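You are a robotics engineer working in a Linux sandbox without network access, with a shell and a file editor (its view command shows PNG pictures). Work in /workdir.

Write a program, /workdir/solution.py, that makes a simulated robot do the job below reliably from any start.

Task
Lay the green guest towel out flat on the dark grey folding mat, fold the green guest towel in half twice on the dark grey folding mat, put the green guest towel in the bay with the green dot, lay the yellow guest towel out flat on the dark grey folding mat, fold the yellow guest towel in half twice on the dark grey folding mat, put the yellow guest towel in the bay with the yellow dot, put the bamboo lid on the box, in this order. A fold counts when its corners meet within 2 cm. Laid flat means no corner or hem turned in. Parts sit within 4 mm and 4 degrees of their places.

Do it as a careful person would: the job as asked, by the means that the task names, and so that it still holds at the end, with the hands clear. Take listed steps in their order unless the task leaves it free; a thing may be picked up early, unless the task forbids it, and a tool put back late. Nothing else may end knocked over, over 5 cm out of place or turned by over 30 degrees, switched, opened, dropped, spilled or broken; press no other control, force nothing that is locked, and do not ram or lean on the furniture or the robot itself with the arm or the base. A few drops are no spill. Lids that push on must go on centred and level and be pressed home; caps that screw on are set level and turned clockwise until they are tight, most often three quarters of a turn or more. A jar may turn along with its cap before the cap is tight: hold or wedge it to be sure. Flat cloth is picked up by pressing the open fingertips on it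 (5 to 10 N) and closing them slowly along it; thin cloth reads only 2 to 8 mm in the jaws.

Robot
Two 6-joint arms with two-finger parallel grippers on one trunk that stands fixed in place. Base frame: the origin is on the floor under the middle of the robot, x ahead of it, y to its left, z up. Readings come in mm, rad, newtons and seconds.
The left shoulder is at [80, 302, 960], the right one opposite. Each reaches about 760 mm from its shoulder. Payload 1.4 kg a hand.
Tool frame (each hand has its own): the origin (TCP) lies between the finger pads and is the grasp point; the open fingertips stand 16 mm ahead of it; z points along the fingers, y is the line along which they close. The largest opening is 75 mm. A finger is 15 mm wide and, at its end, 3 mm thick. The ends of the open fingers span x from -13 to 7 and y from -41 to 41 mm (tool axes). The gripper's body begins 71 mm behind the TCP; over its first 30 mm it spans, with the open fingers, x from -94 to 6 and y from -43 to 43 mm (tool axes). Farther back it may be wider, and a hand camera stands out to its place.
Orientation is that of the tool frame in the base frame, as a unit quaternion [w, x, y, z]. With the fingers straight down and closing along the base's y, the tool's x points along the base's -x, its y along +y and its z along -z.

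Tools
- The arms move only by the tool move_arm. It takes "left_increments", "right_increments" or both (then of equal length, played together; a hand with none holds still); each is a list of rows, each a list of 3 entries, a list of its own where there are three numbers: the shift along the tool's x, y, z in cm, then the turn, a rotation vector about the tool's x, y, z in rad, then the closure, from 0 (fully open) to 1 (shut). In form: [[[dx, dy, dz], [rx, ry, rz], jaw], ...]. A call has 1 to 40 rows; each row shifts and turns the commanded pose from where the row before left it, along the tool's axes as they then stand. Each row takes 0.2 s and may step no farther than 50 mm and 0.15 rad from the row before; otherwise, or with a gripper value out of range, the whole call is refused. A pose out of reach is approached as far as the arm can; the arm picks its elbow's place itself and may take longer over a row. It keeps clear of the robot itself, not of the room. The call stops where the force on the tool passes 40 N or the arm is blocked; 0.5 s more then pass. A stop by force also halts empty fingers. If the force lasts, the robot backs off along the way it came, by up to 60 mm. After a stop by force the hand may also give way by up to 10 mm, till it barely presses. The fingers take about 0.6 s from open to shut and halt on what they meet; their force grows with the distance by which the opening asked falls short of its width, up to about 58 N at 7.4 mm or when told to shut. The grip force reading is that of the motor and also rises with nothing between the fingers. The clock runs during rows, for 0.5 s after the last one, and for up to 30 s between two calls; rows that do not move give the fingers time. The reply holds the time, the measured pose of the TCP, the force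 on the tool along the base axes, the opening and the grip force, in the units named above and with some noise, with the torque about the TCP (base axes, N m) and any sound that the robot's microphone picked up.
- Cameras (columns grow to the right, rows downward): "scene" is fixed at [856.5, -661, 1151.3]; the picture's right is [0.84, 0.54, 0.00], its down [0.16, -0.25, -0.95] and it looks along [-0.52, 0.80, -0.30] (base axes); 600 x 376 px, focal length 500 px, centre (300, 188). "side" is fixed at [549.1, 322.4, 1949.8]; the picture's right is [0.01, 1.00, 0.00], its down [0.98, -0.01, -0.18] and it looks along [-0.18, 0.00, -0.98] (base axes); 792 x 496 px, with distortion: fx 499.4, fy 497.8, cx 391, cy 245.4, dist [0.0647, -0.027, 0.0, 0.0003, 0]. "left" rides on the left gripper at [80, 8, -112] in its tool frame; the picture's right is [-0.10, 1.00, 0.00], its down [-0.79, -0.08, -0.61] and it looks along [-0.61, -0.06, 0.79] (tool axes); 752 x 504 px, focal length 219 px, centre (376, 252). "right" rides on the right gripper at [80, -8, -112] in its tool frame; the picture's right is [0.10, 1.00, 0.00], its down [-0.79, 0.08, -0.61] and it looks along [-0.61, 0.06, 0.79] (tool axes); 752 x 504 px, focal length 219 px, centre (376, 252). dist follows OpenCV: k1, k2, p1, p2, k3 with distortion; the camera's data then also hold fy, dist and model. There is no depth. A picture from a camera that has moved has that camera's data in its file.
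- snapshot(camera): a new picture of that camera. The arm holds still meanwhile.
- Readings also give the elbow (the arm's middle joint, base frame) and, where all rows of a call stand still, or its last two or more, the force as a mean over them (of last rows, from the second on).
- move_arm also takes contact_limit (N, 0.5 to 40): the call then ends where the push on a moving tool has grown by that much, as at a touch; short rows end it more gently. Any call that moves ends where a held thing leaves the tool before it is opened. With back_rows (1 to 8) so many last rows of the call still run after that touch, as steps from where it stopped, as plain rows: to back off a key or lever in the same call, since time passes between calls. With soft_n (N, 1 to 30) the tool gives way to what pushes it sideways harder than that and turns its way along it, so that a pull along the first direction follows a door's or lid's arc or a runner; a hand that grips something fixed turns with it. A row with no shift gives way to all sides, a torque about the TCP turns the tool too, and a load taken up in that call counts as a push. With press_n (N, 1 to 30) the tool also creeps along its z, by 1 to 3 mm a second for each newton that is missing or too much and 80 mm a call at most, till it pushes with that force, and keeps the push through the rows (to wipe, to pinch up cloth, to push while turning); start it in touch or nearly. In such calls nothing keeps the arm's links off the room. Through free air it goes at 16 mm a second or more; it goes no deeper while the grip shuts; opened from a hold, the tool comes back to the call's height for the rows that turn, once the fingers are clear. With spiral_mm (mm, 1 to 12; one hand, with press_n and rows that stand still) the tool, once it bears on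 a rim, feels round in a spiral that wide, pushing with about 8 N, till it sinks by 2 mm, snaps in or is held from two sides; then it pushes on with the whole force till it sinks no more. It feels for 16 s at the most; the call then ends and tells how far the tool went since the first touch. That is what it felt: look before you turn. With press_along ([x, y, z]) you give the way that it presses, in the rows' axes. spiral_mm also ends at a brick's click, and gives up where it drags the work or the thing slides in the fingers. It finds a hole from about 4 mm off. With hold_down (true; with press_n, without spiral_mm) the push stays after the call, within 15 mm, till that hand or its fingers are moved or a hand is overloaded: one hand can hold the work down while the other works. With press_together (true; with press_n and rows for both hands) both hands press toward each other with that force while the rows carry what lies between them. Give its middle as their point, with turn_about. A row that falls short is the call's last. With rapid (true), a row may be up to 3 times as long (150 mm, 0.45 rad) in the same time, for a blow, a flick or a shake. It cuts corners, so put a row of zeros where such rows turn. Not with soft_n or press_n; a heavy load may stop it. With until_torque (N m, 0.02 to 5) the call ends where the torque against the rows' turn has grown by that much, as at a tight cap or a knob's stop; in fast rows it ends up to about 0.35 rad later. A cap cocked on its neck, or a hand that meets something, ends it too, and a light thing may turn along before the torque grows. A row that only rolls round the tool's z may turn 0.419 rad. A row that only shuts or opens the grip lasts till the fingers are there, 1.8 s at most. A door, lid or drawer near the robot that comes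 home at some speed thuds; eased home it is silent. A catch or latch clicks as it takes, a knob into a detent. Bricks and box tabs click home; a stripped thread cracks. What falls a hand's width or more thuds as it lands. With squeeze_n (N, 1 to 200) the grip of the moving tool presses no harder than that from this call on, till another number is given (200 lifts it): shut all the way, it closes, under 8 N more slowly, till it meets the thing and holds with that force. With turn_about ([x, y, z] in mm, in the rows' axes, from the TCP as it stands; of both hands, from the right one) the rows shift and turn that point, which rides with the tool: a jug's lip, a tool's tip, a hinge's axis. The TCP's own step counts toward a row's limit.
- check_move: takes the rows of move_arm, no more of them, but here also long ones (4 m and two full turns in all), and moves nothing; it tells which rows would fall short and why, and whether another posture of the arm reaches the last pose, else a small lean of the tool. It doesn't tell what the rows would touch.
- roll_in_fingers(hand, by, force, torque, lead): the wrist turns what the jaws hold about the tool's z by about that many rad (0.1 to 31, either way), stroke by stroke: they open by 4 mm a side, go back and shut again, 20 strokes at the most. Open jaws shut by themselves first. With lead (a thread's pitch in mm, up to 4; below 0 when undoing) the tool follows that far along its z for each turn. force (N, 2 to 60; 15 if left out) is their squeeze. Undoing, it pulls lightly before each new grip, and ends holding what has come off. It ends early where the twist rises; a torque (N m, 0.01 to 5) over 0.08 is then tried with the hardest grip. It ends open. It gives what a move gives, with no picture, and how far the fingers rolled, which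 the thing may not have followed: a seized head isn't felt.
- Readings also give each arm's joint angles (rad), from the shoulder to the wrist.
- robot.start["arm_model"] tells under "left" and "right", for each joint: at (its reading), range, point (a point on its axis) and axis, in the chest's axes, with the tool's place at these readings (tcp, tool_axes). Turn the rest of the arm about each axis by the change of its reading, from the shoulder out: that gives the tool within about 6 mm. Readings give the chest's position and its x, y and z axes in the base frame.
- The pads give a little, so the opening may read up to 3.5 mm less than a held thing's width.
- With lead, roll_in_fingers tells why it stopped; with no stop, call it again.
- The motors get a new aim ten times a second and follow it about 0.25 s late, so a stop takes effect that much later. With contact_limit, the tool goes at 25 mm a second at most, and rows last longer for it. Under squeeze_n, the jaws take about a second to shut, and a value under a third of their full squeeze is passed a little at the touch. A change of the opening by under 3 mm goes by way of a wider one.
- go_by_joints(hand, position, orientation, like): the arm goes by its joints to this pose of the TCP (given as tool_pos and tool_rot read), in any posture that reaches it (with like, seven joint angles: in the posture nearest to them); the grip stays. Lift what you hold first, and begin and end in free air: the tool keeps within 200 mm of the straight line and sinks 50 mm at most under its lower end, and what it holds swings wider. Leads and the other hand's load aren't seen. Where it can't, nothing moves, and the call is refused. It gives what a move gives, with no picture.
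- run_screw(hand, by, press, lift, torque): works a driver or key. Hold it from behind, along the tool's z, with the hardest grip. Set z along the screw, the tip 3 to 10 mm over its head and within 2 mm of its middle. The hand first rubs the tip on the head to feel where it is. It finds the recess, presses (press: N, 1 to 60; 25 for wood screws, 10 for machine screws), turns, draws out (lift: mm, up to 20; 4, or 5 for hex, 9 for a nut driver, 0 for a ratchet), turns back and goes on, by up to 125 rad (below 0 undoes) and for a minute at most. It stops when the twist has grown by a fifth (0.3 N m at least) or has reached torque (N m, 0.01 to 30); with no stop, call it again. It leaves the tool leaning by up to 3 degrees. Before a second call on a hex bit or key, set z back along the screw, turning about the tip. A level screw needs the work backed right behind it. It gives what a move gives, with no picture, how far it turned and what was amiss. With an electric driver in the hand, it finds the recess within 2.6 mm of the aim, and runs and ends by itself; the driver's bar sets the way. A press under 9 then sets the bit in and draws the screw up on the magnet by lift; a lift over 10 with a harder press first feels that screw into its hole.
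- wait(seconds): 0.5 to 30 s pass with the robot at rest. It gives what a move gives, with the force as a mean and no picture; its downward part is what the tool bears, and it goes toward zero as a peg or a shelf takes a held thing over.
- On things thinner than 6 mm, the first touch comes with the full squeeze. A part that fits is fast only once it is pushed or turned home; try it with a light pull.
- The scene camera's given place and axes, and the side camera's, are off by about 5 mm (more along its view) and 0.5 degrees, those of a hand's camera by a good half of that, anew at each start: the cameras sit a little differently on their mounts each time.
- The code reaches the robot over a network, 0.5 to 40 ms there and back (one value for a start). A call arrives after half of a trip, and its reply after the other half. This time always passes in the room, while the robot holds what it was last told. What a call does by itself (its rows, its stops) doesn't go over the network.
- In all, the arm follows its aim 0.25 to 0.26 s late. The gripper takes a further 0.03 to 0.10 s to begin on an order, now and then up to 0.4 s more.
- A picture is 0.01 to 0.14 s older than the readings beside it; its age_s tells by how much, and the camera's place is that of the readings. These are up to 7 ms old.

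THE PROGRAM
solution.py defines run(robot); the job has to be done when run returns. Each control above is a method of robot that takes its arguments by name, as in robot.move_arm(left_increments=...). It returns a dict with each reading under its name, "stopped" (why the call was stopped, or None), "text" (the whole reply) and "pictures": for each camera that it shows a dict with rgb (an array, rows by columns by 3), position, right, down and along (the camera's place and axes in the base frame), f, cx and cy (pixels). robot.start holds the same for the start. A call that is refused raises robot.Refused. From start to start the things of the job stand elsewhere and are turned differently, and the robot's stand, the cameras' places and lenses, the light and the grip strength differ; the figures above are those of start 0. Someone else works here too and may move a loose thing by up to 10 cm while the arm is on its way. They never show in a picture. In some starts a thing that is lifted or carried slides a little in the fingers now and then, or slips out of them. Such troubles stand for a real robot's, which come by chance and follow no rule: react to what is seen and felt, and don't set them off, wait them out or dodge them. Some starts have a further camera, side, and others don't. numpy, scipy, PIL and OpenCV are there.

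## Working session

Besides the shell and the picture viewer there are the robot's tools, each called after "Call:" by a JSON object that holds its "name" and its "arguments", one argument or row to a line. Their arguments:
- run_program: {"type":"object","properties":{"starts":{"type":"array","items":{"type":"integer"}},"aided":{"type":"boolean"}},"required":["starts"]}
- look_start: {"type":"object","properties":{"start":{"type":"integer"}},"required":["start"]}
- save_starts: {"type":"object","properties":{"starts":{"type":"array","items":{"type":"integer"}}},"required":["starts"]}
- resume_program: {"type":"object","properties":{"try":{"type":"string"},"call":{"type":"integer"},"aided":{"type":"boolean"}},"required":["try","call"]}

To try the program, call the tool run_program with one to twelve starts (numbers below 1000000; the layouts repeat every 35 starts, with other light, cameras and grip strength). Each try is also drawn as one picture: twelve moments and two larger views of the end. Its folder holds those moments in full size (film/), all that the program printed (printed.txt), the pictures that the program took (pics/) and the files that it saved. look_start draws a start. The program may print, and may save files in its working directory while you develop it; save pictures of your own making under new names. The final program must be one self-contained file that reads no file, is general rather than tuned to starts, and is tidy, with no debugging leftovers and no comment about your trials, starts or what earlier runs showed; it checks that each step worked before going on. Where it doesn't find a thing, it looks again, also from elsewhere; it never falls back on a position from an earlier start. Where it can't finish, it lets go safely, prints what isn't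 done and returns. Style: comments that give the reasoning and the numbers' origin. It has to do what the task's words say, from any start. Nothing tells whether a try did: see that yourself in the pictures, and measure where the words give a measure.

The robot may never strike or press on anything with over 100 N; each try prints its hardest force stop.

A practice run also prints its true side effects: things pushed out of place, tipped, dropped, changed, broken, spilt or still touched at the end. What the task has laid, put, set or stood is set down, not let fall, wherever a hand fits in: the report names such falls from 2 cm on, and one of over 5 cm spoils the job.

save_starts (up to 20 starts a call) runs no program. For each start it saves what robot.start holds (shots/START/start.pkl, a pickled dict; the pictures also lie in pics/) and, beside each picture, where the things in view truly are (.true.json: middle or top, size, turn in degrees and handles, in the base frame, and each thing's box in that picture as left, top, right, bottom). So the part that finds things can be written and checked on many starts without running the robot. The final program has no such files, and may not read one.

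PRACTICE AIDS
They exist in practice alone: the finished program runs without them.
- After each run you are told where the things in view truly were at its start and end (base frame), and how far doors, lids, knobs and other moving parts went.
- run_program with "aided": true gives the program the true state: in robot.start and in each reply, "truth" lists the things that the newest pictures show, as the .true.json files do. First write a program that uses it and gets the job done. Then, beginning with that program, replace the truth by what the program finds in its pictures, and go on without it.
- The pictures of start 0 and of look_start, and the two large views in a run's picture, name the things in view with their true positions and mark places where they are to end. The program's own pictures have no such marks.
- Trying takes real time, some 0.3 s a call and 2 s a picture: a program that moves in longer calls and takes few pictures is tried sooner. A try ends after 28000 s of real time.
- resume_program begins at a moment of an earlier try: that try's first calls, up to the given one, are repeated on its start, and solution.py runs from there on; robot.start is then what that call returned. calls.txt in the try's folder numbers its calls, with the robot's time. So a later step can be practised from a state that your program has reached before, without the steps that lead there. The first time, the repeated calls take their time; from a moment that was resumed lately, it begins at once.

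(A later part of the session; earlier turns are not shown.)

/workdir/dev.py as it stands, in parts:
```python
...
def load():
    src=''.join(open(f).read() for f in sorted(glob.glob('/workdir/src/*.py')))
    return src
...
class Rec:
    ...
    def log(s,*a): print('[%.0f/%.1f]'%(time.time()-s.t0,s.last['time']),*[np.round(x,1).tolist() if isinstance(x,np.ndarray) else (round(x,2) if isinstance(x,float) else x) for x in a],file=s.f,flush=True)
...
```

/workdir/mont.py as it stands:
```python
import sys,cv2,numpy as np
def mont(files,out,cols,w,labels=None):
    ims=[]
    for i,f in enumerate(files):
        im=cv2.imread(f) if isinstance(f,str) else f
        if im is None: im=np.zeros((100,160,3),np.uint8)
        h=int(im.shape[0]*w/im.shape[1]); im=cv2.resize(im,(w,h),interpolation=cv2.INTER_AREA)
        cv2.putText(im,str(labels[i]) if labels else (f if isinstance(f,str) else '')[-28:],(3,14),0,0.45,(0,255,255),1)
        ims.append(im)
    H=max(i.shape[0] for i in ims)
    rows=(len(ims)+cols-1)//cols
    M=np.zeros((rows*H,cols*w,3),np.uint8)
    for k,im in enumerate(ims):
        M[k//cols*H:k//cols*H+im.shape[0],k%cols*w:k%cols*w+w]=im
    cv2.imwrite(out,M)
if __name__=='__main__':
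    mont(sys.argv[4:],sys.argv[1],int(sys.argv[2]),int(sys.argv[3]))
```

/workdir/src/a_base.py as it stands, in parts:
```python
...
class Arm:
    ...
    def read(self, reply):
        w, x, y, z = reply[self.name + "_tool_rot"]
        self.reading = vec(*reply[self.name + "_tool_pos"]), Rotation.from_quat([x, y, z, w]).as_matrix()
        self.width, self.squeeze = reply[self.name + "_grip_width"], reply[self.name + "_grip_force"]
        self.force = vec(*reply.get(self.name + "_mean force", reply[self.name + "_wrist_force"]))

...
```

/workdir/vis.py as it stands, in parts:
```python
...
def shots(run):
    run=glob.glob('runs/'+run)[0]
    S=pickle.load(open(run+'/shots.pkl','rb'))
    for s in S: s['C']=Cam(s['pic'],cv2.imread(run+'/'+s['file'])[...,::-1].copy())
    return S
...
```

View /workdir/view/a.png

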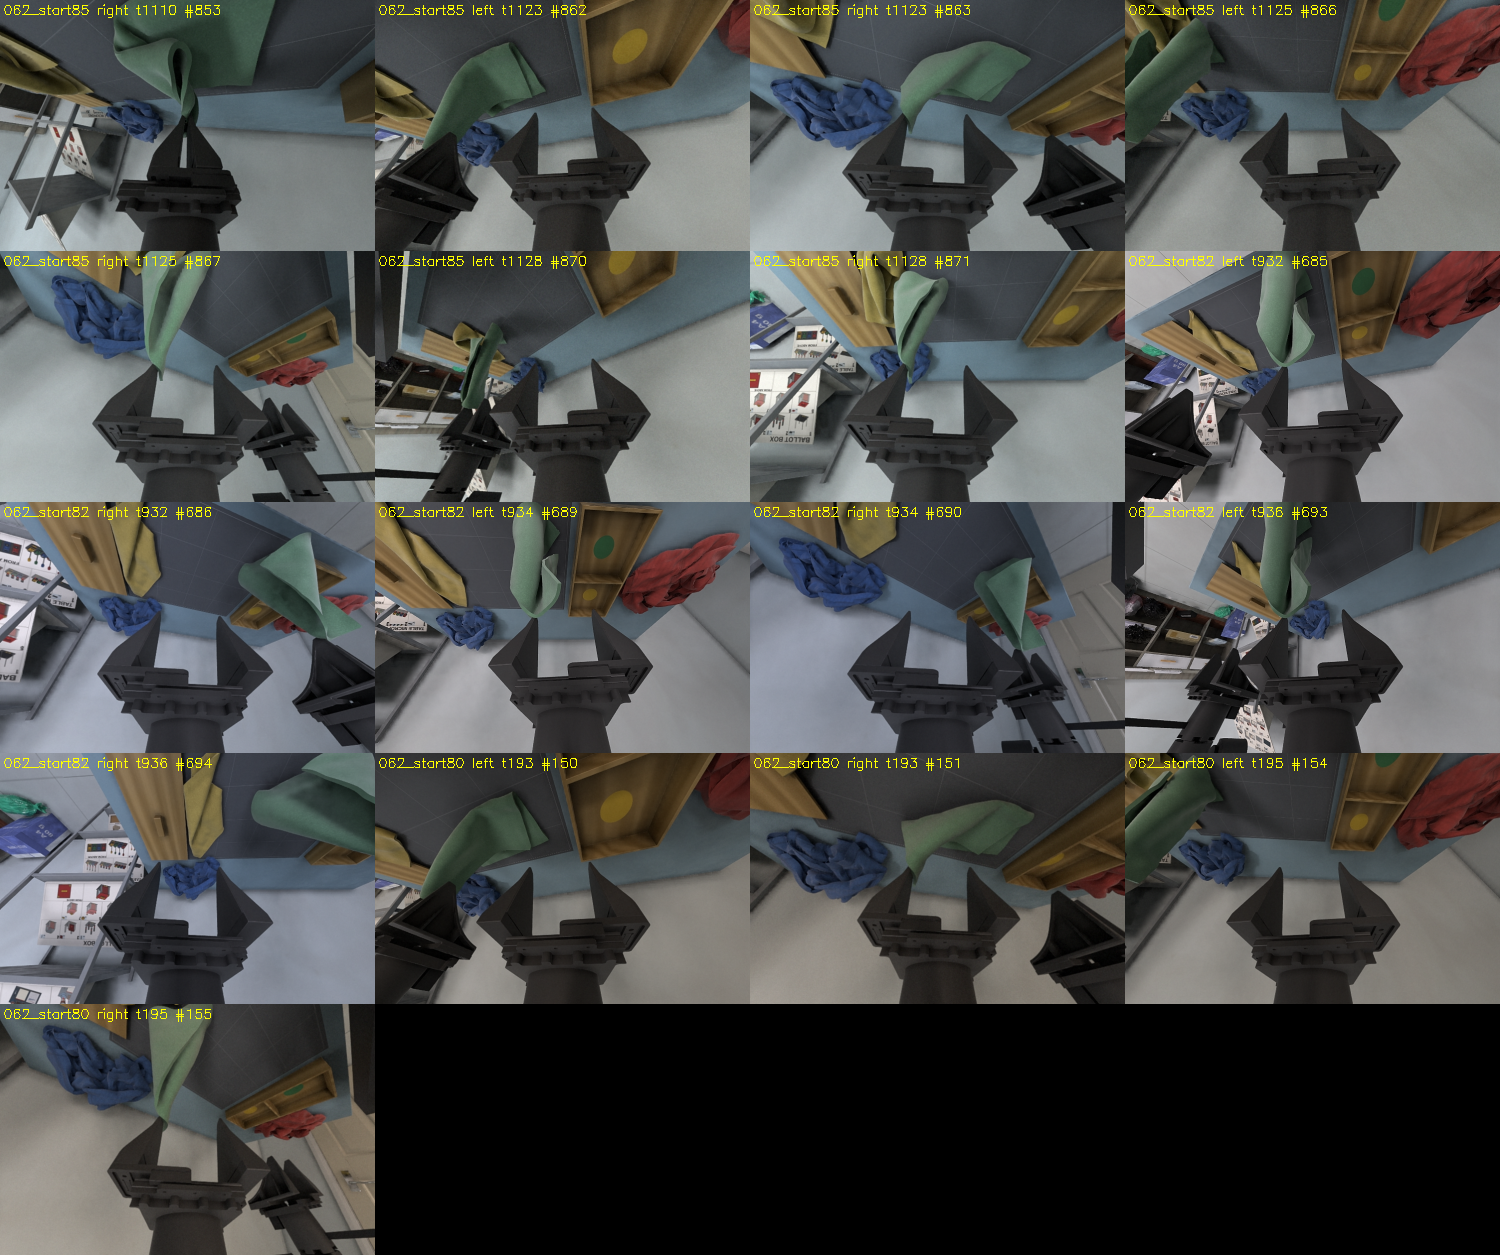

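```bash
cd /workdir && cat > cl.py <<'E'
from dev import *
from top import masked
import sys
out=[]
for run in sorted(glob.glob('runs/061*')+glob.glob('runs/062*')):
    S=pickle.load(open(run+'/shots.pkl','rb')); st=pickle.load(open(run+'/states.pkl','rb')); was=False; log=open(run+'/log.txt').read().split('\n')
    for i,(a,b) in enumerate(zip(S,S[1:])):
        if (a['cam'],b['cam'])!=('left','right') or b['call']-a['call']!=1 or 'fit' not in a or 'fit' not in b or i<20: continue
        r=a['r']
        if min(r['left_grip_width'],r['right_grip_width'])<70 or min(r['left_tool_pos'][2],r['right_tool_pos'][2])<880: continue
        up={c:[t for t in b['truth'] if c+' guest' in t['name']][0]['top_z']>860 for c in COLOURS}
        if any(up.values()) and not was:
            prev=[l for l in log if l.startswith('[') and float(l.split('/')[1].split(']')[0])<r['time'] and any(w in l for w in(' pinch ','end ','taut','early'))][-3:]
            print(run[5:],'t',r['time'],up,'|'.join(p[:70] for p in prev))
        was=any(up.values())
        out.append((run,i+1,up))
pickle.dump(out,open('cl.pkl','wb')); print(len(out),sum(any(o[2].values()) for o in out))
E
python cl.py
```

```text
062_start80 t 193.1 {'green': True, 'yellow': False} [478/179.0]    pinch 56.0 ('r', 7.1, 52.8)|[495/182.9]    top      tip [41, -32, 71] lean 0.53 e [80, 78, -1, -22|[507/185.7]    end right way 1 flap 32.78 moved 213.72 z 29.65
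062_start82 t 931.8 {'green': True, 'yellow': False} [2504/886.7]    pinch 24.0 ('r', 3.1, 59.3)|[2590/913.8]    pinch  ('l', 7.3, 53.5) ('r', 7.3, 12.2)|[2620/920.4]    taut 147.84 170.68 -1.0
062_start85 t 1122.6 {'green': True, 'yellow': False} [2819/1106.7]    pinch 56.0 ('r', 7.2, 32.4)|[2830/1110.5]    top      tip [37, -29, 73] lean 0.55 e [76, 76, -18, |[2849/1115.5]    end right way 1 flap 33.96 moved 212.12 z 27.48
1222 25
```

```bash
cd /workdir && for s in 10 17 21 26 4 6 8; do echo == $s; grep -B3 "clings" runs/061_start$s/log.txt | cut -c1-130 | grep -v "^--" | head -16; done; echo == 22; grep -B5 -m1 "not found" runs/061_start22/log.txt | cut -c1-200
```

```text
== 10
[630/216.6]    choice 0.21 c3:33 h2:43
[678/232.2]    pinch  ('l', 7.5, 12.0) ('r', 3.9, 56.6)
[709/239.2]    taut 117.94 152.06 -1.0
[754/252.8]    trouble the towel clings to the right hand
[1263/446.6]    choice 0.09 c1:54 h3:18
[1301/457.5]    pinch  ('l', 8.3, 45.5) ('r', 4.4, 36.6)
[1331/462.8]    taut 138.89 172.29 -1.0
[1377/475.6]    trouble the towel clings to the right hand
== 17
[144/53.5]    touch a move ended early: stopped in row 4 (right hand): the force on the tool passed its limit at 40 N (the reading
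[187/64.7]    pinch  ('l', 4.4, 59.8) ('r', 4.4, 55.5)
[206/69.7]    taut 154.95 177.81 -1.0
[241/83.8]    trouble the towel clings to the right hand
[259/99.4] #85 L 12 [527, 51, 851] F [-2.2, 1.8, 0.4] w 56.8 0.0 R 12 [398, 4, 870] F [0.5, 0.0, 0.4] w 57.0 0.0 left hand out of 
[260/100.8]    pinch  ('l', 54.7, 0.0) ('r', 54.7, 0.0)
[260/100.8]    trouble a move ended early: out of reach
[273/107.5]    trouble the towel clings to the right hand
== 21
[422/121.2]    choice 0.16 c3:26 h0:75
[447/131.3]    pinch  ('l', 4.1, 43.3) ('r', 4.5, 40.9)
[470/137.3]    taut 145.65 181.88 -1.0
[513/150.6]    trouble the towel clings to the right hand
[777/233.9]    taut 146.19 182.92 1.0
[810/243.9] SHAPE 7 #236 green area 0.99 whole open 0.95 top 765 far-left-near-right [259, 250, 229, 257] diag 344 359 at [-22, -1
[833/255.5] SHAPE 8 #248 green area 1.07 whole open 1.0 top 747 far-left-near-right [259, 257, 257, 258] diag 367 363 at [-28, -25
[862/270.1]    trouble the towel clings to the right hand
[2001/659.1]    closing a move ended early: stopped in row 5 (left hand): the held thing left the tool; the commanded pose is now 
[2018/661.7]    pinch  ('l', 3.4, 44.3) ('r', 4.2, 53.9)
[2038/666.7]    taut 143.96 177.09 -1.0
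[2080/679.3]    trouble the towel clings to the right hand
[2172/719.5]    pinch  ('l', 6.7, 16.7) ('r', 4.4, 34.2)
[2198/726.4]    taut 175.49 198.28 -1.0
[2242/739.9] SHAPE 22 #635 yellow area 0.84 whole open 0.81 top 775 far-left-near-right [240, 203, 248, 219] diag 291 351 at [53, 
[2266/753.3]    trouble the towel clings to the right hand
== 26
[815/301.3]    choice 0.33 c1:31 h0:93
[844/314.1]    pinch  ('l', 3.9, 46.3) ('r', 5.9, 32.7)
[879/321.2]    taut 143.47 181.29 -1.0
[933/335.1]    trouble the towel clings to the right hand
== 4
[602/220.3]    choice 0.19 c0:29 h3:50
[670/236.8]    pinch  ('l', 7.5, 5.7) ('r', 4.4, 51.4)
[691/242.0]    taut 160.98 193.53 -1.0
[733/254.9]    trouble the towel clings to the right hand
[749/267.8] SHAPE 8 #213 green area 0.94 whole open 0.86 top 774 far-left-near-right [188, 237, 258, 262] diag 352 314 at [40, -14
[784/283.0]    trouble the towel clings to the right hand
[2029/685.8]    pinch  ('l', 4.7, 37.1) ('r', 4.9, 40.2)
[2057/692.3]    taut 168.16 200.75 -1.0
[2102/705.8] SHAPE 20 #550 green area 0.82 whole open 0.78 top 780 far-left-near-right [240, 190, 242, 226] diag 309 327 at [47, 8
[2128/718.5]    trouble the towel clings to the right hand
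== 6
[1955/653.5]    refused 9.02
[1993/668.6]    pinch  ('l', 4.7, 47.0) ('r', 0.0, 0.0)
[1993/668.6]    trouble the towel is not in the fingers
[2012/676.8]    trouble the towel clings to the right hand
== 8
[1670/517.2]    choice 0.2 c1:30 h0:50
[1696/527.9]    pinch  ('l', 4.1, 55.4) ('r', 3.5, 57.3)
[1716/532.6]    taut 157.65 189.29 -1.0
[1759/545.9]    trouble the towel clings to the right hand
== 22
[1119/377.6]    pinch 66.0 ('r', 10.9, 49.6)
[1143/382.4]    over bay e [-2, 2, 3, -7] n [4, -4, -33, -29] z [198, 204, 227, 220] XY 36 top 227
[1180/389.2]    trouble the right hand would hit something
[1190/391.6]    work [10.0, 105.0]
[1209/397.3] ROOM #288 yellow area 0.41 depth 2.5
[1224/404.2]    trouble the green towel was not found
```

```bash
cd /workdir && wc -l src/*.py && cat src/a_base.py src/b_cam.py
```

```text
   247 src/a_base.py
   205 src/b_cam.py
   235 src/c_clear.py
   123 src/d_find.py
   234 src/e_cloth.py
   217 src/f_look.py
   432 src/g_flat.py
   212 src/h_fold.py
   275 src/i_pack.py
    54 src/j_job.py
  2234 total
import contextlib
import copy
import itertools

import cv2
import numpy as np
from scipy import ndimage
from scipy.spatial.transform import Rotation

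UP = np.array([0.0, 0.0, 1.0])
FINGERS_DOWN = np.diag([-1.0, 1.0, -1.0])
HANDS = ("left", "right")
COLOURS = ("green", "yellow")

TABLE = 740.0                   # height of the work top; the calibration absorbs what it is off by
MAT = (185.0, 255.0)            # half depth and half width of the folding mat
TOWEL = 250.0                   # side of a guest towel
TIP = 18.0                      # the TCP stands this far over a surface that the fingertips touch
OPEN = 75.0                     # largest opening of the jaws
PINCH_PUSH = 7.5                # N, the middle of the 5 to 10 N that picks up cloth
CASE = (173.0, 88.0)            # half length and half width of the box and of its lid
BAY = 85.0                      # from the middle of the box to that of a bay
BOX_FLOOR, BOX_TOP = TABLE + 6, TABLE + 55
BOX_SEEN = TABLE + 35           # the height at which views of the box's walls agree best
WALL = 8.0                      # thickness of the box's walls
PLUG, PLATE, KNOB = 8.0, 5.0, 22.0      # heights of the lid's parts, from below
SEAT = BOX_TOP - TABLE - PLUG           # how far the lid is over the table when it sits on the box


class Trouble(Exception):
    """A step could not be done; the text says which."""


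class Slip(Trouble):
    """The fingers have missed or lost a towel."""


class Lost(Trouble):
    """A towel is nowhere on or round the mat."""


class Snag(Trouble):
    """A towel clings to a finger of this arm."""

    def __init__(self, arm):
        super().__init__(f"the towel clings to the {arm.name} hand")
        self.arm = arm


def vec(*values):
    return np.array(values, float)


def at(point, z):
    """The point over (or under) this one at height z."""
    return vec(point[0], point[1], z)


def unit(v):
    return v / max(np.linalg.norm(v), 1e-9)


def dist(a, b):
    """Distance in the plane of the table."""
    return float(np.hypot(a[0] - b[0], a[1] - b[1]))


def bearing(v):
    return float(np.arctan2(v[1], v[0]))


def heading(angle):
    return vec(np.cos(angle), np.sin(angle), 0)


def wrap(angle, period=2 * np.pi):
    return (angle + period / 2) % period - period / 2


def rot(rotvec):
    return cv2.Rodrigues(np.asarray(rotvec, float))[0]


def rotvec(matrix):
    return Rotation.from_matrix(matrix).as_rotvec()


def facing(yaw, lean=0.0):
    """Fingers down and the camera looking along yaw; with lean the fingers point that way as well."""
    return rot(UP * yaw) @ rot([0, -lean, 0]) @ FINGERS_DOWN


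def tipped(R, toward, angle):
    """R with the fingers swung from straight down toward a level direction."""
    return rot(np.cross(toward, UP) * angle) @ R


def nudged(p, R, change):
    """The pose after a small shift (change[:3]) and turn (change[3:]), both in base axes."""
    return p + change[:3], rot(change[3:]) @ R


# ---------------------------------------------------------------------------------------------
# Arms
# ---------------------------------------------------------------------------------------------

class Arm:
    """One arm: its reach, what it was last told, and how far its readings are from the truth.

    Link lengths and joint ranges are those of robot.start["arm_model"].
    """

    UPPER, FORE, FORE_RISE, WRIST = 264.0, 252.2, 0.240, 74.0
    WRIST_TO_TCP = vec(44.0, 0, 166.3)
    CAMERA = vec(80.0, 0, -112.0)
    STIFFNESS = vec(80, 80, 80, 10, 10, 10) * 1000.0      # N mm per rad, from pressing on the table
    # Spread of the unknown errors: joint zeros, sag under the arm's weight, the arm's foot (which also
    # takes up the error of the first estimate of the mat), and the camera's mount.
    SPREAD = np.r_[[0.02, 0.03, 0.03, 0.04, 0.04, 0.04], [0.002, 0.002, 0.01, 0.01],
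                   [12, 12, 4, 0.008, 0.008, 0.025], [2.5, 2.5, 2.5, 0.004, 0.004, 0.004]]

    def __init__(self, name, reply):
        self.name = name
        self.side = 1 if name == "left" else -1
        self.foot = vec(60, 300 * self.side, 919)
        self.information = np.diag(self.SPREAD ** -2)
        self.errors = np.zeros(len(self.SPREAD))
        self.read(reply)
        self.jaw = 1 - self.width / OPEN
        self.resync()

    def read(self, reply):
        w, x, y, z = reply[self.name + "_tool_rot"]
        self.reading = vec(*reply[self.name + "_tool_pos"]), Rotation.from_quat([x, y, z, w]).as_matrix()
        self.width, self.squeeze = reply[self.name + "_grip_width"], reply[self.name + "_grip_force"]
        self.force = vec(*reply.get(self.name + "_mean force", reply[self.name + "_wrist_force"]))

    def resync(self):
        """Take the measured pose as the commanded one, as the robot does after a stop."""
        self.command = self.reading
        self.goal = self.pose
        self.push = 0.0
        self.trim = np.zeros(6)         # added to the commands to make up for the joints' friction

    def chain(self, p, R):
        """Joint points, joint axes, and the room (rad) left to the nearest joint limit; negative if out of reach."""
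        wrist = p - R @ self.WRIST_TO_TCP
        out = unit(at(wrist - self.foot, 0))
        across = vec(-out[1], out[0], 0)
        z = R[:, 2]
        pitch = np.arctan2(-z[2], z @ out)
        ahead = out * np.cos(pitch) - UP * np.sin(pitch)
        over = out * np.sin(pitch) + UP * np.cos(pitch)
        shoulder = at(self.foot, 960) + 20 * out
        hinge = wrist - self.WRIST * ahead
        span = hinge - shoulder
        length = np.linalg.norm(span)
        cos_bend = (length ** 2 - self.UPPER ** 2 - self.FORE ** 2) / (2 * self.UPPER * self.FORE)
        bend = np.arccos(np.clip(cos_bend, -1, 1))
        lean = np.arctan2(span @ out, span[2]) - np.arctan2(self.FORE * np.sin(bend),
                                                            self.UPPER + self.FORE * np.cos(bend))
        elbow = shoulder + self.UPPER * (out * np.sin(lean) + UP * np.cos(lean))
        flex = pitch - (lean + bend + self.FORE_RISE - np.pi / 2)
        roll = np.arctan2(R[:, 1] @ over, -R[:, 0] @ over)
        # The elbow is kept 0.3 rad short of straight, where the arm could no longer follow.
        room = min(bend - 0.3 - 4 * max(cos_bend - 1, 0), 2.8 - bend, 1.536 - abs(flex), 2.059 - abs(roll),
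                   2.059 - lean, 1.536 - abs(np.arcsin(np.clip(z @ across, -1, 1))))
        points = np.array([self.foot, shoulder, elbow, hinge, wrist, wrist])
        return points, np.array([UP, across, across, across, over, z]), room

    def jacobian(self, p, R):
        points, axes, _ = self.chain(p, R)
        return np.vstack([np.cross(axes, p - points).T, axes.T]), points, axes

    def error_terms(self, p, R):
        """How each unknown error moves the tool (all but the last six) and its camera (all of them)."""
        J, points, axes = self.jacobian(p, R)
        # Rough link masses (kg): they only give the sag its shape, its size is fitted.
        centres = np.array([points[1:3].mean(0), points[2:4].mean(0), points[3], (points[5] + p) / 2])
        weights = -9.81e-3 * np.outer([1.3, 1.0, 0.85, 0.7], UP)
        load = [np.cross(centres[j - 1:] - points[j], weights[j - 1:]).sum(0) @ axes[j] for j in range(1, 5)]
        foot = np.eye(6)
        foot[:3, 3:] = np.cross(np.eye(3), p - self.foot).T
        mount = np.kron(np.eye(2), R)
        mount[:3, 3:] = np.cross(R @ self.CAMERA, R.T).T
        return np.hstack([J, J[:, 1:5] * load, foot, mount])

    def tool_error(self, p, R):
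        return self.error_terms(p, R)[:, :-6] @ self.errors[:-6]

    @property
    def pose(self):
        """Where the tool truly is."""
        return nudged(*self.reading, self.tool_error(*self.reading))

    @property
    def tip(self):
        """The point between the fingertips."""
        p, R = self.pose
        return p + TIP * R[:, 2]

    def give(self):
        """By how many mm the hand gives way for each newton that pushes it up."""
        return float((self.jacobian(*self.reading)[0][2] ** 2 / self.STIFFNESS).sum())

    def as_read(self, p, R):
        """What the readings say when the tool truly is at this pose."""
        rough = nudged(p, R, -self.tool_error(p, R))
        return nudged(p, R, -self.tool_error(*rough))

    def learn(self, terms, change, information):
        """Kalman update with one measured error of the camera's pose."""
        weight = np.linalg.inv(np.linalg.inv(information) + np.diag(vec(0.6, 0.6, 0.6, 0.002, 0.002, 0.002) ** 2))
        self.information = self.information + terms.T @ weight @ terms
        self.errors = self.errors + np.linalg.solve(self.information,
                                                    terms.T @ weight @ (change - terms @ self.errors))

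    def outward(self, p):
        return bearing(p[:2] - self.foot[:2])

    def leaned(self, p, R, room=0.1):
        """R, leaned outward (or a little inward) no more than it takes to reach p."""
        error = self.tool_error(p, R)
        for angle in sorted(np.arange(-16, 57) * 0.025, key=abs):
            leaning = tipped(R, heading(self.outward(p)), angle)
            if self.chain(*nudged(p, leaning, -error))[2] >= room:
                return leaning
        raise Trouble(f"the {self.name} hand cannot reach {np.round(p)}")

    def nearer(self, p, lean):
        """p, drawn toward the shoulder until the hand reaches it with no more than this lean."""
        R = facing(self.outward(p), lean)
        while self.chain(p, R)[2] < 0.15 and dist(p, self.foot) > 300:
            p = p - 10 * heading(self.outward(p))
        return p

    def downward(self, p, yaw=None, lean=0.0):
        """facing(yaw, lean), by default away from the shoulder, and leaned further if p is out of reach."""
        return self.leaned(p, facing(self.outward(p) if yaw is None else yaw, lean))

    def command_for(self, p, R, push):
        """The command that brings the tool to this pose and has it bear down there with push (N)."""
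        p, R = nudged(*self.as_read(p, R), self.trim)
        if push:
            J = self.jacobian(p, R)[0]
            p, R = nudged(p, R, J @ (-push * J[2] / self.STIFFNESS))
        return p, R


# ---------------------------------------------------------------------------------------------
# Pictures
# ---------------------------------------------------------------------------------------------

class View:
    """A picture and the camera that took it. log holds the logarithm of the colours: ratios of
    colours, which shading leaves alone, are differences there. Pixels hidden by the hand are NaN."""

    def __init__(self, picture):
        self.p = vec(*picture["position"])
        self.R = Rotation.from_matrix(np.array([picture["right"], picture["down"], picture["along"]]).T).as_matrix()
        self.focal = vec(picture["f"], picture.get("fy", picture["f"]))
        self.centre = vec(picture["cx"], picture["cy"]) - 0.5
        self.distortion = picture.get("dist")
        self.log = np.log(np.asarray(picture["rgb"], np.float32)[..., :3] + 4)

    def pixels(self, points):
        c = (points - self.p) @ self.R
        u = c[..., :2] / np.maximum(c[..., 2:], 1e-3)
        if self.distortion is not None:
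            k1, k2, _, _, k3 = self.distortion        # the tangential terms stay below a tenth of a pixel
            r = np.minimum((u * u).sum(-1, keepdims=True), 1.5)
            u = u * (1 + r * (k1 + r * (k2 + r * k3)))
        return np.clip(u * self.focal + self.centre, -9000, 9000)

    def sample(self, pixels):
        """Log colours at an (n, m, 2) array of pixels."""
        pixels = pixels.astype(np.float32)
        return cv2.remap(self.log, pixels[..., 0], pixels[..., 1], cv2.INTER_LINEAR, borderValue=(np.nan,) * 3)

    def moved(self, change, pivot):
        """The same picture with the camera shifted, and turned about pivot."""
        other = copy.copy(self)
        turn = rot(change[3:])
        other.p, other.R = pivot + turn @ (self.p - pivot) + change[:3], turn @ self.R
        return other

    def hide(self, hulls):
        """Blank the convex bodies with these corner points."""
        mask = np.zeros(self.log.shape[:2], np.uint8)
        for points in hulls:
            points = points[(points - self.p) @ self.R[:, 2] > 5]
            if len(points) > 2:
                cv2.fillConvexPoly(mask, cv2.convexHull(self.pixels(points).astype(np.int32)), 1)
        self.log[cv2.dilate(mask, np.ones((9, 9), np.uint8)) > 0] = np.nan

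    def without(self, blocks):
        other = copy.copy(self)
        other.log = self.log.copy()
        other.hide([block.corners() for block in blocks])
        return other


def hand_hulls(p, R, width):
    """Corner points of the two wedge-shaped fingers and of the gripper's body."""
    wedge = vec((7, -1, 18), (-13, -1, 18), (7, 5, 18), (-13, 5, 18), (8, -1, -71), (8, 26, -60),
                (8, 26, -75), (-94, 26, -60), (-94, -1, -60)) + (0, width / 2, 0)
    body = vec(*[(x, y, z) for x in (8, -94) for y in (-46, 46) for z in (-62, -135)])
    return [points @ R.T + p for points in (wedge, wedge * (1, -1, 1), body)]


def ramp(values, low, high):
    """0 up to low, 1 from high on; low may be the greater."""
    return np.clip((values - low) / (high - low), 0, 1)


def tints(colours):
    """Lightness, and how much greener and bluer than red. Against the mat, the table is (0.5, 0.13, 0.16),
    the green towel (0, 0.22, 0), the yellow one (0.25, -0.17, -0.77) and bamboo (0.4, -0.23, -0.7)."""
    return colours.mean(-1), colours[..., 1] - colours[..., 0], colours[..., 2] - colours[..., 0]


def bamboo(colours):
    """1 for bamboo (and the yellow towel), 0 for grey, blue, green and red."""
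    return ramp(colours[..., 1] - colours[..., 2], 0.03, 0.45) * ramp(tints(colours)[1], 0.2, 0.05)


def green(colours):
    _, greener, bluer = tints(colours)
    return ramp(np.minimum(greener + 0.09, greener - bluer), 0.02, 0.21)       # sheen takes 0.1 off the green


class Outline:
    """Straight edges of a known thing, sampled every 10 mm, each with the kind of edge it is."""

    def __init__(self, lines):
        samples = []
        for a, b, kind in lines:
            a, b = vec(*a), vec(*b)
            count = max(1, int(np.linalg.norm(b - a) / 10))
            samples += [(a + (b - a) * (k + 0.5) / count, unit(b - a), kind) for k in range(count)]
        self.points, self.along, self.kinds = (np.array(column) for column in zip(*samples))

    def placed(self, p, R):
        other = copy.copy(self)
        other.points, other.along = self.points @ R.T + p, self.along @ R.T
        return other


def rectangle(half_x, half_y, z, kind):
    """Anticlockwise, so that the outside lies to the right of each edge."""
    corners = [(-half_x, -half_y, z), (half_x, -half_y, z), (half_x, half_y, z), (-half_x, half_y, z)]
    return [(corners[k - 1], corners[k], kind) for k in range(4)]


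MAT_EDGE, MAT_LINE, BAMBOO_EDGE = range(3)
MAT_OUTLINE = Outline(rectangle(*MAT, 0, MAT_EDGE)
                      + [((t * MAT[0], 15 - MAT[1], 0), (t * MAT[0], MAT[1] - 15, 0), MAT_LINE) for t in (-.5, 0, .5)]
                      + [((15 - MAT[0], t * MAT[1], 0), (MAT[0] - 15, t * MAT[1], 0), MAT_LINE) for t in (-.5, 0, .5)])


def edge_strength(profiles, kinds):
    """How much each place along each profile (inside to outside) looks like its kind of edge; 1 is a clear one."""
    def shifted(k):
        return profiles[:, 4 + k:profiles.shape[1] - 4 + k]

    def light(k):
        return shifted(k).mean(2)

    inside, outside = (shifted(-2) + shifted(-3)) / 2, (shifted(2) + shifted(3)) / 2
    change = outside - inside
    bluer, greener = change[..., 2] - change[..., 0], change[..., 1] - change[..., 0]
    grey = (np.abs(inside[..., 2] - inside[..., 0] - 0.05) < 0.25) & \
           (np.abs(inside[..., 1] - (inside[..., 0] + inside[..., 2]) / 2) < 0.12)
    # The table is lighter than the mat and some 0.15 bluer; the printed lines are a tenth lighter.
    border = (light(1) - light(-1)) / 0.2 * grey * np.clip((bluer - 0.02) / 0.06, 0, 1) * \
             (bluer < 0.45) * (greener > 0.02) * (greener < 0.35)
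    line = (light(0) - np.maximum(inside.mean(2), outside.mean(2))) / 0.06 * grey * (np.abs(change).max(2) < 0.1)
    rim = (bamboo(shifted(-1)) - bamboo(shifted(1))) * 1.5 * (bamboo(inside) > 0.6) * (bamboo(outside) < 0.4)
    return np.maximum(np.nan_to_num(np.choose(kinds[:, None], [border, line, rim])), 0)


def edge_search(view, outline, pivot, reach):
    """Edge strengths up to reach pixels to either side of each sample, and how a change of the camera moves it."""
    u = view.pixels(outline.points)
    rows, columns = view.log.shape[:2]
    seen = ((outline.points - view.p) @ view.R[:, 2] > 40) & (u > -reach).all(1) & (u < (columns + reach, rows + reach)).all(1)
    if seen.sum() < 5:
        return None
    points, along, u = outline.points[seen], outline.along[seen], u[seen]
    tangent = view.pixels(points + 5 * along) - view.pixels(points - 5 * along)
    normal = tangent[:, ::-1] * (-1, 1) / np.maximum(np.linalg.norm(tangent, axis=1), 1e-6)[:, None]
    normal[((view.pixels(points + np.cross(along, UP)) - u) * normal).sum(1) < 0] *= -1
    across = np.arange(-reach - 4, reach + 5)
    grid = (u[:, None, None] + normal[:, None, None] * across[:, None, None]
            + tangent[:, None, None] * np.linspace(-0.5, 0.5, 7)[:, None])
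    profiles = view.sample(grid.reshape(len(u), -1, 2)).reshape(len(u), len(across), 7, 3).mean(2)
    slopes = np.stack([((view.moved(d, pivot).pixels(points) - u) * normal).sum(1) / d.sum()
                       for d in np.diag([0.1] * 3 + [1e-3] * 3)], 1)
    return edge_strength(profiles, outline.kinds[seen]), slopes, outline.kinds[seen]


def align(view, outline, pivot, expected, covariance):
    """The change of the camera's pose that lays the outline onto its edges in the picture.

    Random changes drawn from the prior are scored first, in ever narrower windows, then a robust least
    squares fit finishes. Returns the change, its information matrix and the number of samples that fit.
    """
    prior, root = np.linalg.inv(covariance), np.linalg.cholesky(covariance)
    draws = np.random.default_rng(0).normal(size=(3000, 6)) @ root.T
    draws[0] = 0
    change = expected.copy()
    for reach, share, blur in ((60, 1.0, 4), (30, 0.45, 2), (14, 0.2, 1)):
        found = edge_search(view.moved(change, pivot), outline, pivot + change[:3], reach)
        if found is None:
            return expected, prior, 0
        strength, slopes, kinds = found
        strength = np.minimum(strength, 1) * np.where(kinds == MAT_LINE, 0.4, 1)[:, None]
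        strength = ndimage.gaussian_filter1d(ndimage.maximum_filter1d(strength, 2 * blur + 1, axis=1), blur / 1.5, axis=1)
        places = np.clip(np.rint(share * draws @ slopes.T + reach).astype(int), 0, 2 * reach)
        off = change + share * draws - expected
        scores = strength[np.arange(len(strength)), places].sum(1) - 0.5 * ((off @ prior) * off).sum(1)
        change = change + share * draws[scores.argmax()]
    for reach in (7, 4, 3, 3):
        found = edge_search(view.moved(change, pivot), outline, pivot + change[:3], reach)
        if found is None:
            return expected, prior, 0
        strength, slopes, _ = found
        k = strength[:, 1:-1].argmax(1) + 1
        before, peak, after = (strength[np.arange(len(k)), k + j] for j in (-1, 0, 1))
        offsets = k - reach + np.clip((before - after) / np.minimum(2 * (before + after - 2 * peak), -1e-6), -0.5, 0.5)
        trust = np.minimum(peak, 1) * (peak > 0.35) * (peak >= np.maximum(before, after))
        step = np.zeros(6)
        for _ in range(8):
            misses = offsets - slopes @ step
            weights = trust / (1 + (5 * misses / reach) ** 2) / 0.7 ** 2        # an edge is good to 0.7 px
            information = slopes.T @ (slopes * weights[:, None])
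            step = np.linalg.solve(information + prior, slopes.T @ (weights * offsets) - prior @ (change - expected))
        change = np.r_[change[:3] + step[:3], rotvec(rot(step[3:]) @ rot(change[3:]))]
    return change, information + 1e-3 * prior, int(((trust > 0) & (np.abs(misses) < 1)).sum())


def placed_view(arm, view, mat):
    """The arm's view with its camera placed truly; what it shows of the mat also refines the arm's errors."""
    pivot = arm.reading[0]
    terms = arm.error_terms(*arm.reading)
    change = terms @ arm.errors
    covariance = terms @ np.linalg.inv(arm.information) @ terms.T + np.diag(vec(1.5, 1.5, 1.5, .005, .005, .005) ** 2)
    fitted, information, view.fits = align(view, MAT_OUTLINE.placed(mat.p, mat.R), pivot, change, covariance)
    if view.fits >= 40:
        change = fitted
        arm.learn(terms, fitted, information)
    return view.moved(change, pivot)
```

```bash
cd /workdir && cat src/e_cloth.py
```

```text
# ---------------------------------------------------------------------------------------------
# The towel's outline
# ---------------------------------------------------------------------------------------------

SPACING = 2.0       # mm between the points of an outline


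def line_through(points):
    """A point and the direction of the best line, pointing from the first point to the last, and the scatter."""
    middle = points.mean(0)
    _, spread, axes = np.linalg.svd(points - middle, full_matrices=False)
    return middle, axes[0] * np.sign(axes[0] @ (points[-1] - points[0])), spread[1] / np.sqrt(len(points))


def crossing(first, second):
    (p, d), (q, e) = first[:2], second[:2]
    return p + d * np.cross(q - p, e)[2] / np.cross(d, e)[2]


class Corner:
    """A point of the outline that juts out: one of the towel's own corners, or just the end of a fold."""

    def __init__(self, shape, index, reach):
        self.index = index
        sides = [line_through(shape.at(index + way * np.arange(3, max(7, min(20, room - 2)))))
                 for way, room in zip((-1, 1), reach)]
        self.angle = float(np.arccos(np.clip(sides[0][1] @ sides[1][1], -1, 1)))
        self.inward = unit(sides[0][1] + sides[1][1])
        self.tip = crossing(*sides) if 0.3 < self.angle < 2.8 else shape.at(index)
        self.blunt = float(np.linalg.norm(shape.at(index + np.arange(-5, 6)) - self.tip, axis=1).min())
        if self.blunt > 8:
            self.tip = shape.at(index)
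        self.wavy = max(side[2] for side in sides)
        fan = np.array([self.tip + rot(UP * turn * self.angle) @ self.inward * radius
                        for radius in (14, 20, 26, 32, 38, 44) for turn in (-0.25, -0.12, 0, 0.12, 0.25)])
        self.shading = float(np.std(shape.grid.read(shape.light, fan)))
        self.hidden = bool(shape.grid.read(shape.near_unseen, self.tip[None])[0] > 0.5)
        self.odds = (np.exp(-((self.angle - 1.53) / 0.45) ** 2 - (self.blunt / 6) ** 2 - (self.wavy / 1.5) ** 2
                            - (self.shading / 0.15) ** 2) * (0.2 if self.hidden else 1))


class Shape:
    """A towel as seen from above: its outline, anticlockwise, and the corners of that."""

    def __init__(self, grid, cover, light):
        self.grid, self.light = grid, light
        self.near_unseen = np.float32(ndimage.binary_dilation(np.isnan(cover), iterations=int(10 / grid.cell)))
        cover = cv2.GaussianBlur(np.nan_to_num(cover), (0, 0), 1.2 / grid.cell)
        labels, count = ndimage.label(ndimage.binary_opening(cover > 0.5, iterations=2))
        sizes = np.bincount(labels.ravel())[1:] * grid.cell ** 2
        if not count or sizes.max() < 5000:
            raise Trouble("the towel is not in sight")
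        self.mask = ndimage.binary_fill_holes(ndimage.binary_dilation(labels == sizes.argmax() + 1, iterations=3)
                                              & (cover > 0.5))
        self.area = self.mask.sum() * grid.cell ** 2
        self.middle = at(grid.place(ndimage.center_of_mass(self.mask)), TABLE)
        contours = cv2.findContours(np.uint8(self.mask), cv2.RETR_EXTERNAL, cv2.CHAIN_APPROX_NONE)[0]
        points = grid.place(max(contours, key=len)[:, 0, ::-1])
        points[:, 2] = TABLE
        points = ndimage.gaussian_filter1d(points, 1.5 / grid.cell, axis=0, mode="wrap")
        if np.cross(points - self.middle, np.roll(points, -1, 0) - self.middle)[:, 2].sum() < 0:
            points = points[::-1]
        way = np.r_[0, np.cumsum(np.linalg.norm(np.roll(points, -1, 0) - points, axis=1))]
        self.outline = np.array([np.interp(np.arange(0, way[-1], SPACING), way[:-1], column, period=way[-1])
                                 for column in points.T]).T
        self.whole = grid.read(self.near_unseen, self.outline).mean() < 0.02
        self.turn = self.turning(8)
        peaks = np.flatnonzero((np.abs(self.turn) > 0.55)
                               & (np.abs(self.turn) == ndimage.maximum_filter1d(np.abs(self.turn), 13, mode="wrap")))
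        gaps = (np.roll(peaks, -1) - peaks - 1) % len(self.outline) + 1
        self.corners = [Corner(self, peak, (gaps[k - 1], gaps[k])) for k, peak in enumerate(peaks) if self.turn[peak] > 0]

    def at(self, index):
        return self.outline[index % len(self.outline)]

    def turning(self, reach):
        before = self.outline - np.roll(self.outline, reach, 0)
        after = np.roll(self.outline, -reach, 0) - self.outline
        return np.arctan2(np.cross(before, after)[:, 2], (before * after).sum(1))

    def square(self):
        """The four corners, anticlockwise, if the towel lies open with none turned in; else None."""
        corners = sorted(sorted(self.corners, key=lambda corner: -corner.odds)[:4], key=lambda corner: corner.index)
        if len(corners) < 4 or any(abs(c.angle - np.pi / 2) > 0.5 or c.blunt > 7 for c in corners):
            return None
        tips = np.array([corner.tip for corner in corners])
        sides = np.linalg.norm(tips - np.roll(tips, 1, 0), axis=1)
        spanned = np.cross(tips[2] - tips[0], tips[3] - tips[1])[2] / 2
        return tips if sides.min() > 0.75 * TOWEL and sides.max() < 1.08 * TOWEL and abs(self.area / spanned - 1) < 0.08 else None

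    def side(self, yaw):
        """The points, in order, of the side that faces about yaw."""
        out = heading(yaw)
        normals = np.cross(np.roll(self.outline, -4, 0) - np.roll(self.outline, 4, 0), UP)
        points = self.outline[(normals @ out > 0.85 * np.linalg.norm(normals, axis=1))
                              & (self.outline @ out > (self.outline @ out).max() - 40)]
        if len(points) < 20:
            raise Trouble("the towel has no four straight sides")
        return points[np.argsort(points @ np.cross(UP, out))][4:-4]

    def rectangle(self, yaw):
        """The outline as a block whose x points to the side that faces about yaw, and its share of the block's area."""
        for _ in range(2):
            yaw = bearing(line_through(self.side(yaw))[1]) - np.pi / 2
        front, left, back, right = (np.median(self.side(out) @ heading(out)) for out in yaw + np.arange(4) * np.pi / 2)
        block = Block(rot(UP * yaw) @ vec(front - back, left - right, 0) / 2, yaw, ((front + back) / 2, (left + right) / 2), TABLE)
        return block, self.area / (4 * block.half.prod())

    def hem(self, corner, way):
        """How many points the outline runs on from a corner (way: +1 or -1) without a kink."""
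        count = 12
        while count * SPACING < TOWEL and abs(self.turn[(corner.index + way * count) % len(self.turn)]) < 0.5:
            count += 1
        return count


def cloth(colours, colour):
    """1 for the towel of that colour (for yellow, bamboo too), 0 for the mat and the table."""
    return green(colours) if colour == "green" else ramp(colours[..., 1] - colours[..., 2], 0.1, 0.6)


def at_fingertip(arm, view, second, colour):
    """Whether the towel's colour fills the place just ahead of either fingertip, while a second view shows none
    on the table behind that place."""
    p, R = arm.pose
    patch = vec(*[(0, arm.width / 2 - inward, ahead) for inward in (0, 4, 8) for ahead in (30, 40, 50)])
    near = np.array([patch, patch * (1, -1, 1)]) @ R.T + p
    behind = view.p + (near - view.p) * (view.p[2] - TABLE) / np.maximum(view.p[2] - near[..., 2:], 1)
    own, other = (np.nan_to_num(cloth(v.sample(v.pixels(points)), colour)).mean(1) for v, points in ((view, near), (second, behind)))
    return bool(((own > 0.6) & (other < 0.3)).any())


def towel_shape(views, colour, area, blocks, height=5.0):
    """The outline of the towel of that colour within an area of the table. What lies higher seems to shift from
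    view to view, so only what all views take for towel counts."""
    grid = Map(Block(area.p, area.yaw, area.half, TABLE + height), 1.25)
    covers, lights = [], []
    for view in views:
        colours = grid.colours(view.without(blocks))
        light, greener, bluer = tints(colours)
        grey = (np.abs(greener - 0.03) < 0.1) & (np.abs(bluer - 0.05) < 0.15) & (light < np.nanmedian(light) + 0.1)
        if grey.sum() > 2000:
            colours = colours - np.median(colours[grey], 0)       # the mat sets the white balance
        covers.append(cloth(colours, colour))
        lights.append(colours.mean(2))
    seen = np.maximum(np.isfinite(lights).sum(0), 1)
    return Shape(grid, np.fmin.reduce(covers), np.nansum(lights, 0) / seen)


class Closeup:
    """The open corner of a folded towel in one picture, from about above it. The origin is where the top layer's
    corner is expected; the coordinates (mm) run toward the hems and toward the open end."""

    STEPS = np.arange(-100, 45, 0.5)

    def __init__(self, view, colour, origin, hems, end, boxed):
        self.view, self.origin, self.axes = view, origin, np.array([hems, end])
        colours = view.sample(view.pixels(origin + self.STEPS[:, None, None] * hems + self.STEPS[:, None] * end))
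        self.seen = np.isfinite(colours[..., 0])
        middle = np.ix_(*[np.abs(self.STEPS + 42) < 15] * 2)
        beyond = self.seen & (np.abs(np.maximum.outer(self.STEPS, self.STEPS) - 19) < 5)
        if not (self.seen[middle].any() and beyond.any()):
            raise Trouble("the towel's corner is hidden")
        colours = np.nan_to_num(colours - np.nanmedian(colours[middle], (0, 1)))
        self.light = cv2.GaussianBlur(colours.mean(2), (0, 0), 1.2)
        _, greener, bluer = tints(cv2.GaussianBlur(colours, (0, 0), 1.8))
        # Bamboo is redder than the yellow towel, whose shaded layers are redder too but also less blue.
        tint = np.minimum(greener, greener - bluer) if colour == "green" else greener - 0.25 * bluer if boxed else -bluer
        cover = tint > (0.5 if boxed else 0.65) * np.median(tint[beyond])
        labels = ndimage.label(ndimage.binary_opening(cover & self.seen, iterations=3))[0]
        self.mask = ndimage.binary_fill_holes(labels == np.bincount(labels[middle].ravel(), minlength=2)[1:].argmax() + 1)
        if self.mask[middle].sum() < 0.5 * self.seen[middle].sum() or self.mask[beyond].mean() > 0.5:
            raise Trouble("the folded towel is not where it was laid")

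    def read(self, image, points):
        return ndimage.map_coordinates(np.float32(image), np.moveaxis((points - self.STEPS[0]) * 2, -1, 0), order=1, mode="nearest")

    def lines(self, axis, other):
        """Offsets, slopes and points of short lines across that axis, which end 4 mm short of a place on the other."""
        offsets, slopes, along = np.arange(-55, 35, 0.5), np.linspace(-0.5, 0.5, 21), np.linspace(-13, 13, 24)
        across = offsets[:, None, None] + slopes[:, None] * along
        return offsets, slopes, np.stack(np.broadcast_arrays(across, along + other - 17)[::1 - 2 * axis], -1)

    def top_edge(self, axis, other):
        """Where on that axis the innermost line lies across which it gets darker outward. The top layer's edge makes
        a step of 0.2 or more within 2 mm; wrinkles and grain stay under 0.085."""
        offsets, slopes, points = self.lines(axis, other)
        light = self.read(np.where(self.mask, self.light, self.light - 0.3), points)
        strength = np.percentile(ndimage.maximum_filter1d(light[:-4] - light[4:], 3, axis=0), 30, axis=2)
        best = strength.max(1)
        clear = np.flatnonzero((best > 0.085) & (best == ndimage.maximum_filter1d(best, 5)))
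        if not len(clear):
            raise Trouble("the towel's top layer cannot be made out")
        return offsets[clear[0]] + 17 * slopes[strength[clear[0]].argmax()]

    def outer_edge(self, axis, other):
        """Where on that axis the line lies along which the outline runs."""
        offsets, slopes, points = self.lines(axis, other)
        cover = self.read(self.mask, points).mean(2)
        k, slope = np.unravel_index((cover[:-4] - cover[4:]).argmax(), cover[4:].shape)
        return offsets[k + 2] + 12 * slopes[slope]

    def tips(self):
        """The points at which the outline juts out toward the hems and the end."""
        contour = max(cv2.findContours(np.uint8(self.mask), cv2.RETR_EXTERNAL, cv2.CHAIN_APPROX_NONE)[0], key=len)
        points = ndimage.gaussian_filter1d(contour[:, 0, ::-1] / 2 + self.STEPS[0], 1.5, axis=0, mode="wrap")
        sides = [np.roll(points, way, 0) - points for way in (-10, 10)]
        jut = -sum(side / np.maximum(np.linalg.norm(side, axis=1, keepdims=True), 0.1) for side in sides)
        sharp = np.linalg.norm(jut, axis=1)         # 1.4 at a right angle
        outward = ((self.read(ndimage.minimum_filter(self.seen, 15), points) > 0.9) & (self.read(self.mask, points - 2 * jut) > 0.5)
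                   & (jut.sum(1) > 1.1 * sharp) & (sharp > 0.4) & (points > -70).all(1))
        if not outward.any():
            raise Trouble("the towel's corner cannot be made out")
        outmost = points[outward][points[outward].sum(1).argmax()]
        near = outward & (np.linalg.norm(points - outmost, axis=1) < 30) & (sharp > 0.65)
        return [outmost, *points[near & (sharp == ndimage.maximum_filter1d(sharp, 11, mode="wrap"))]]

    def corners(self, drop):
        """The top layer's corner, and those that show of the layers that lie by about drop below it."""
        top = vec(0, -25)
        for axis in (0, 1, 0, 1):
            top[axis] = self.top_edge(axis, top[1 - axis])
        tips = self.tips()
        # A layer that sticks out along one side has its corner at least that far out, even if no tip shows.
        lower = np.array(tips + [(top[0] - 3, self.outer_edge(1, min(top[0], tips[0][0]) - 4))])
        eye = self.view.p - self.origin
        lower = lower + (lower - self.axes @ eye) * drop / eye[2]
        return self.origin + np.vstack([top, lower]) @ self.axes


def farthest(points):
    return max(dist(a, b) for a in points for b in points)
```

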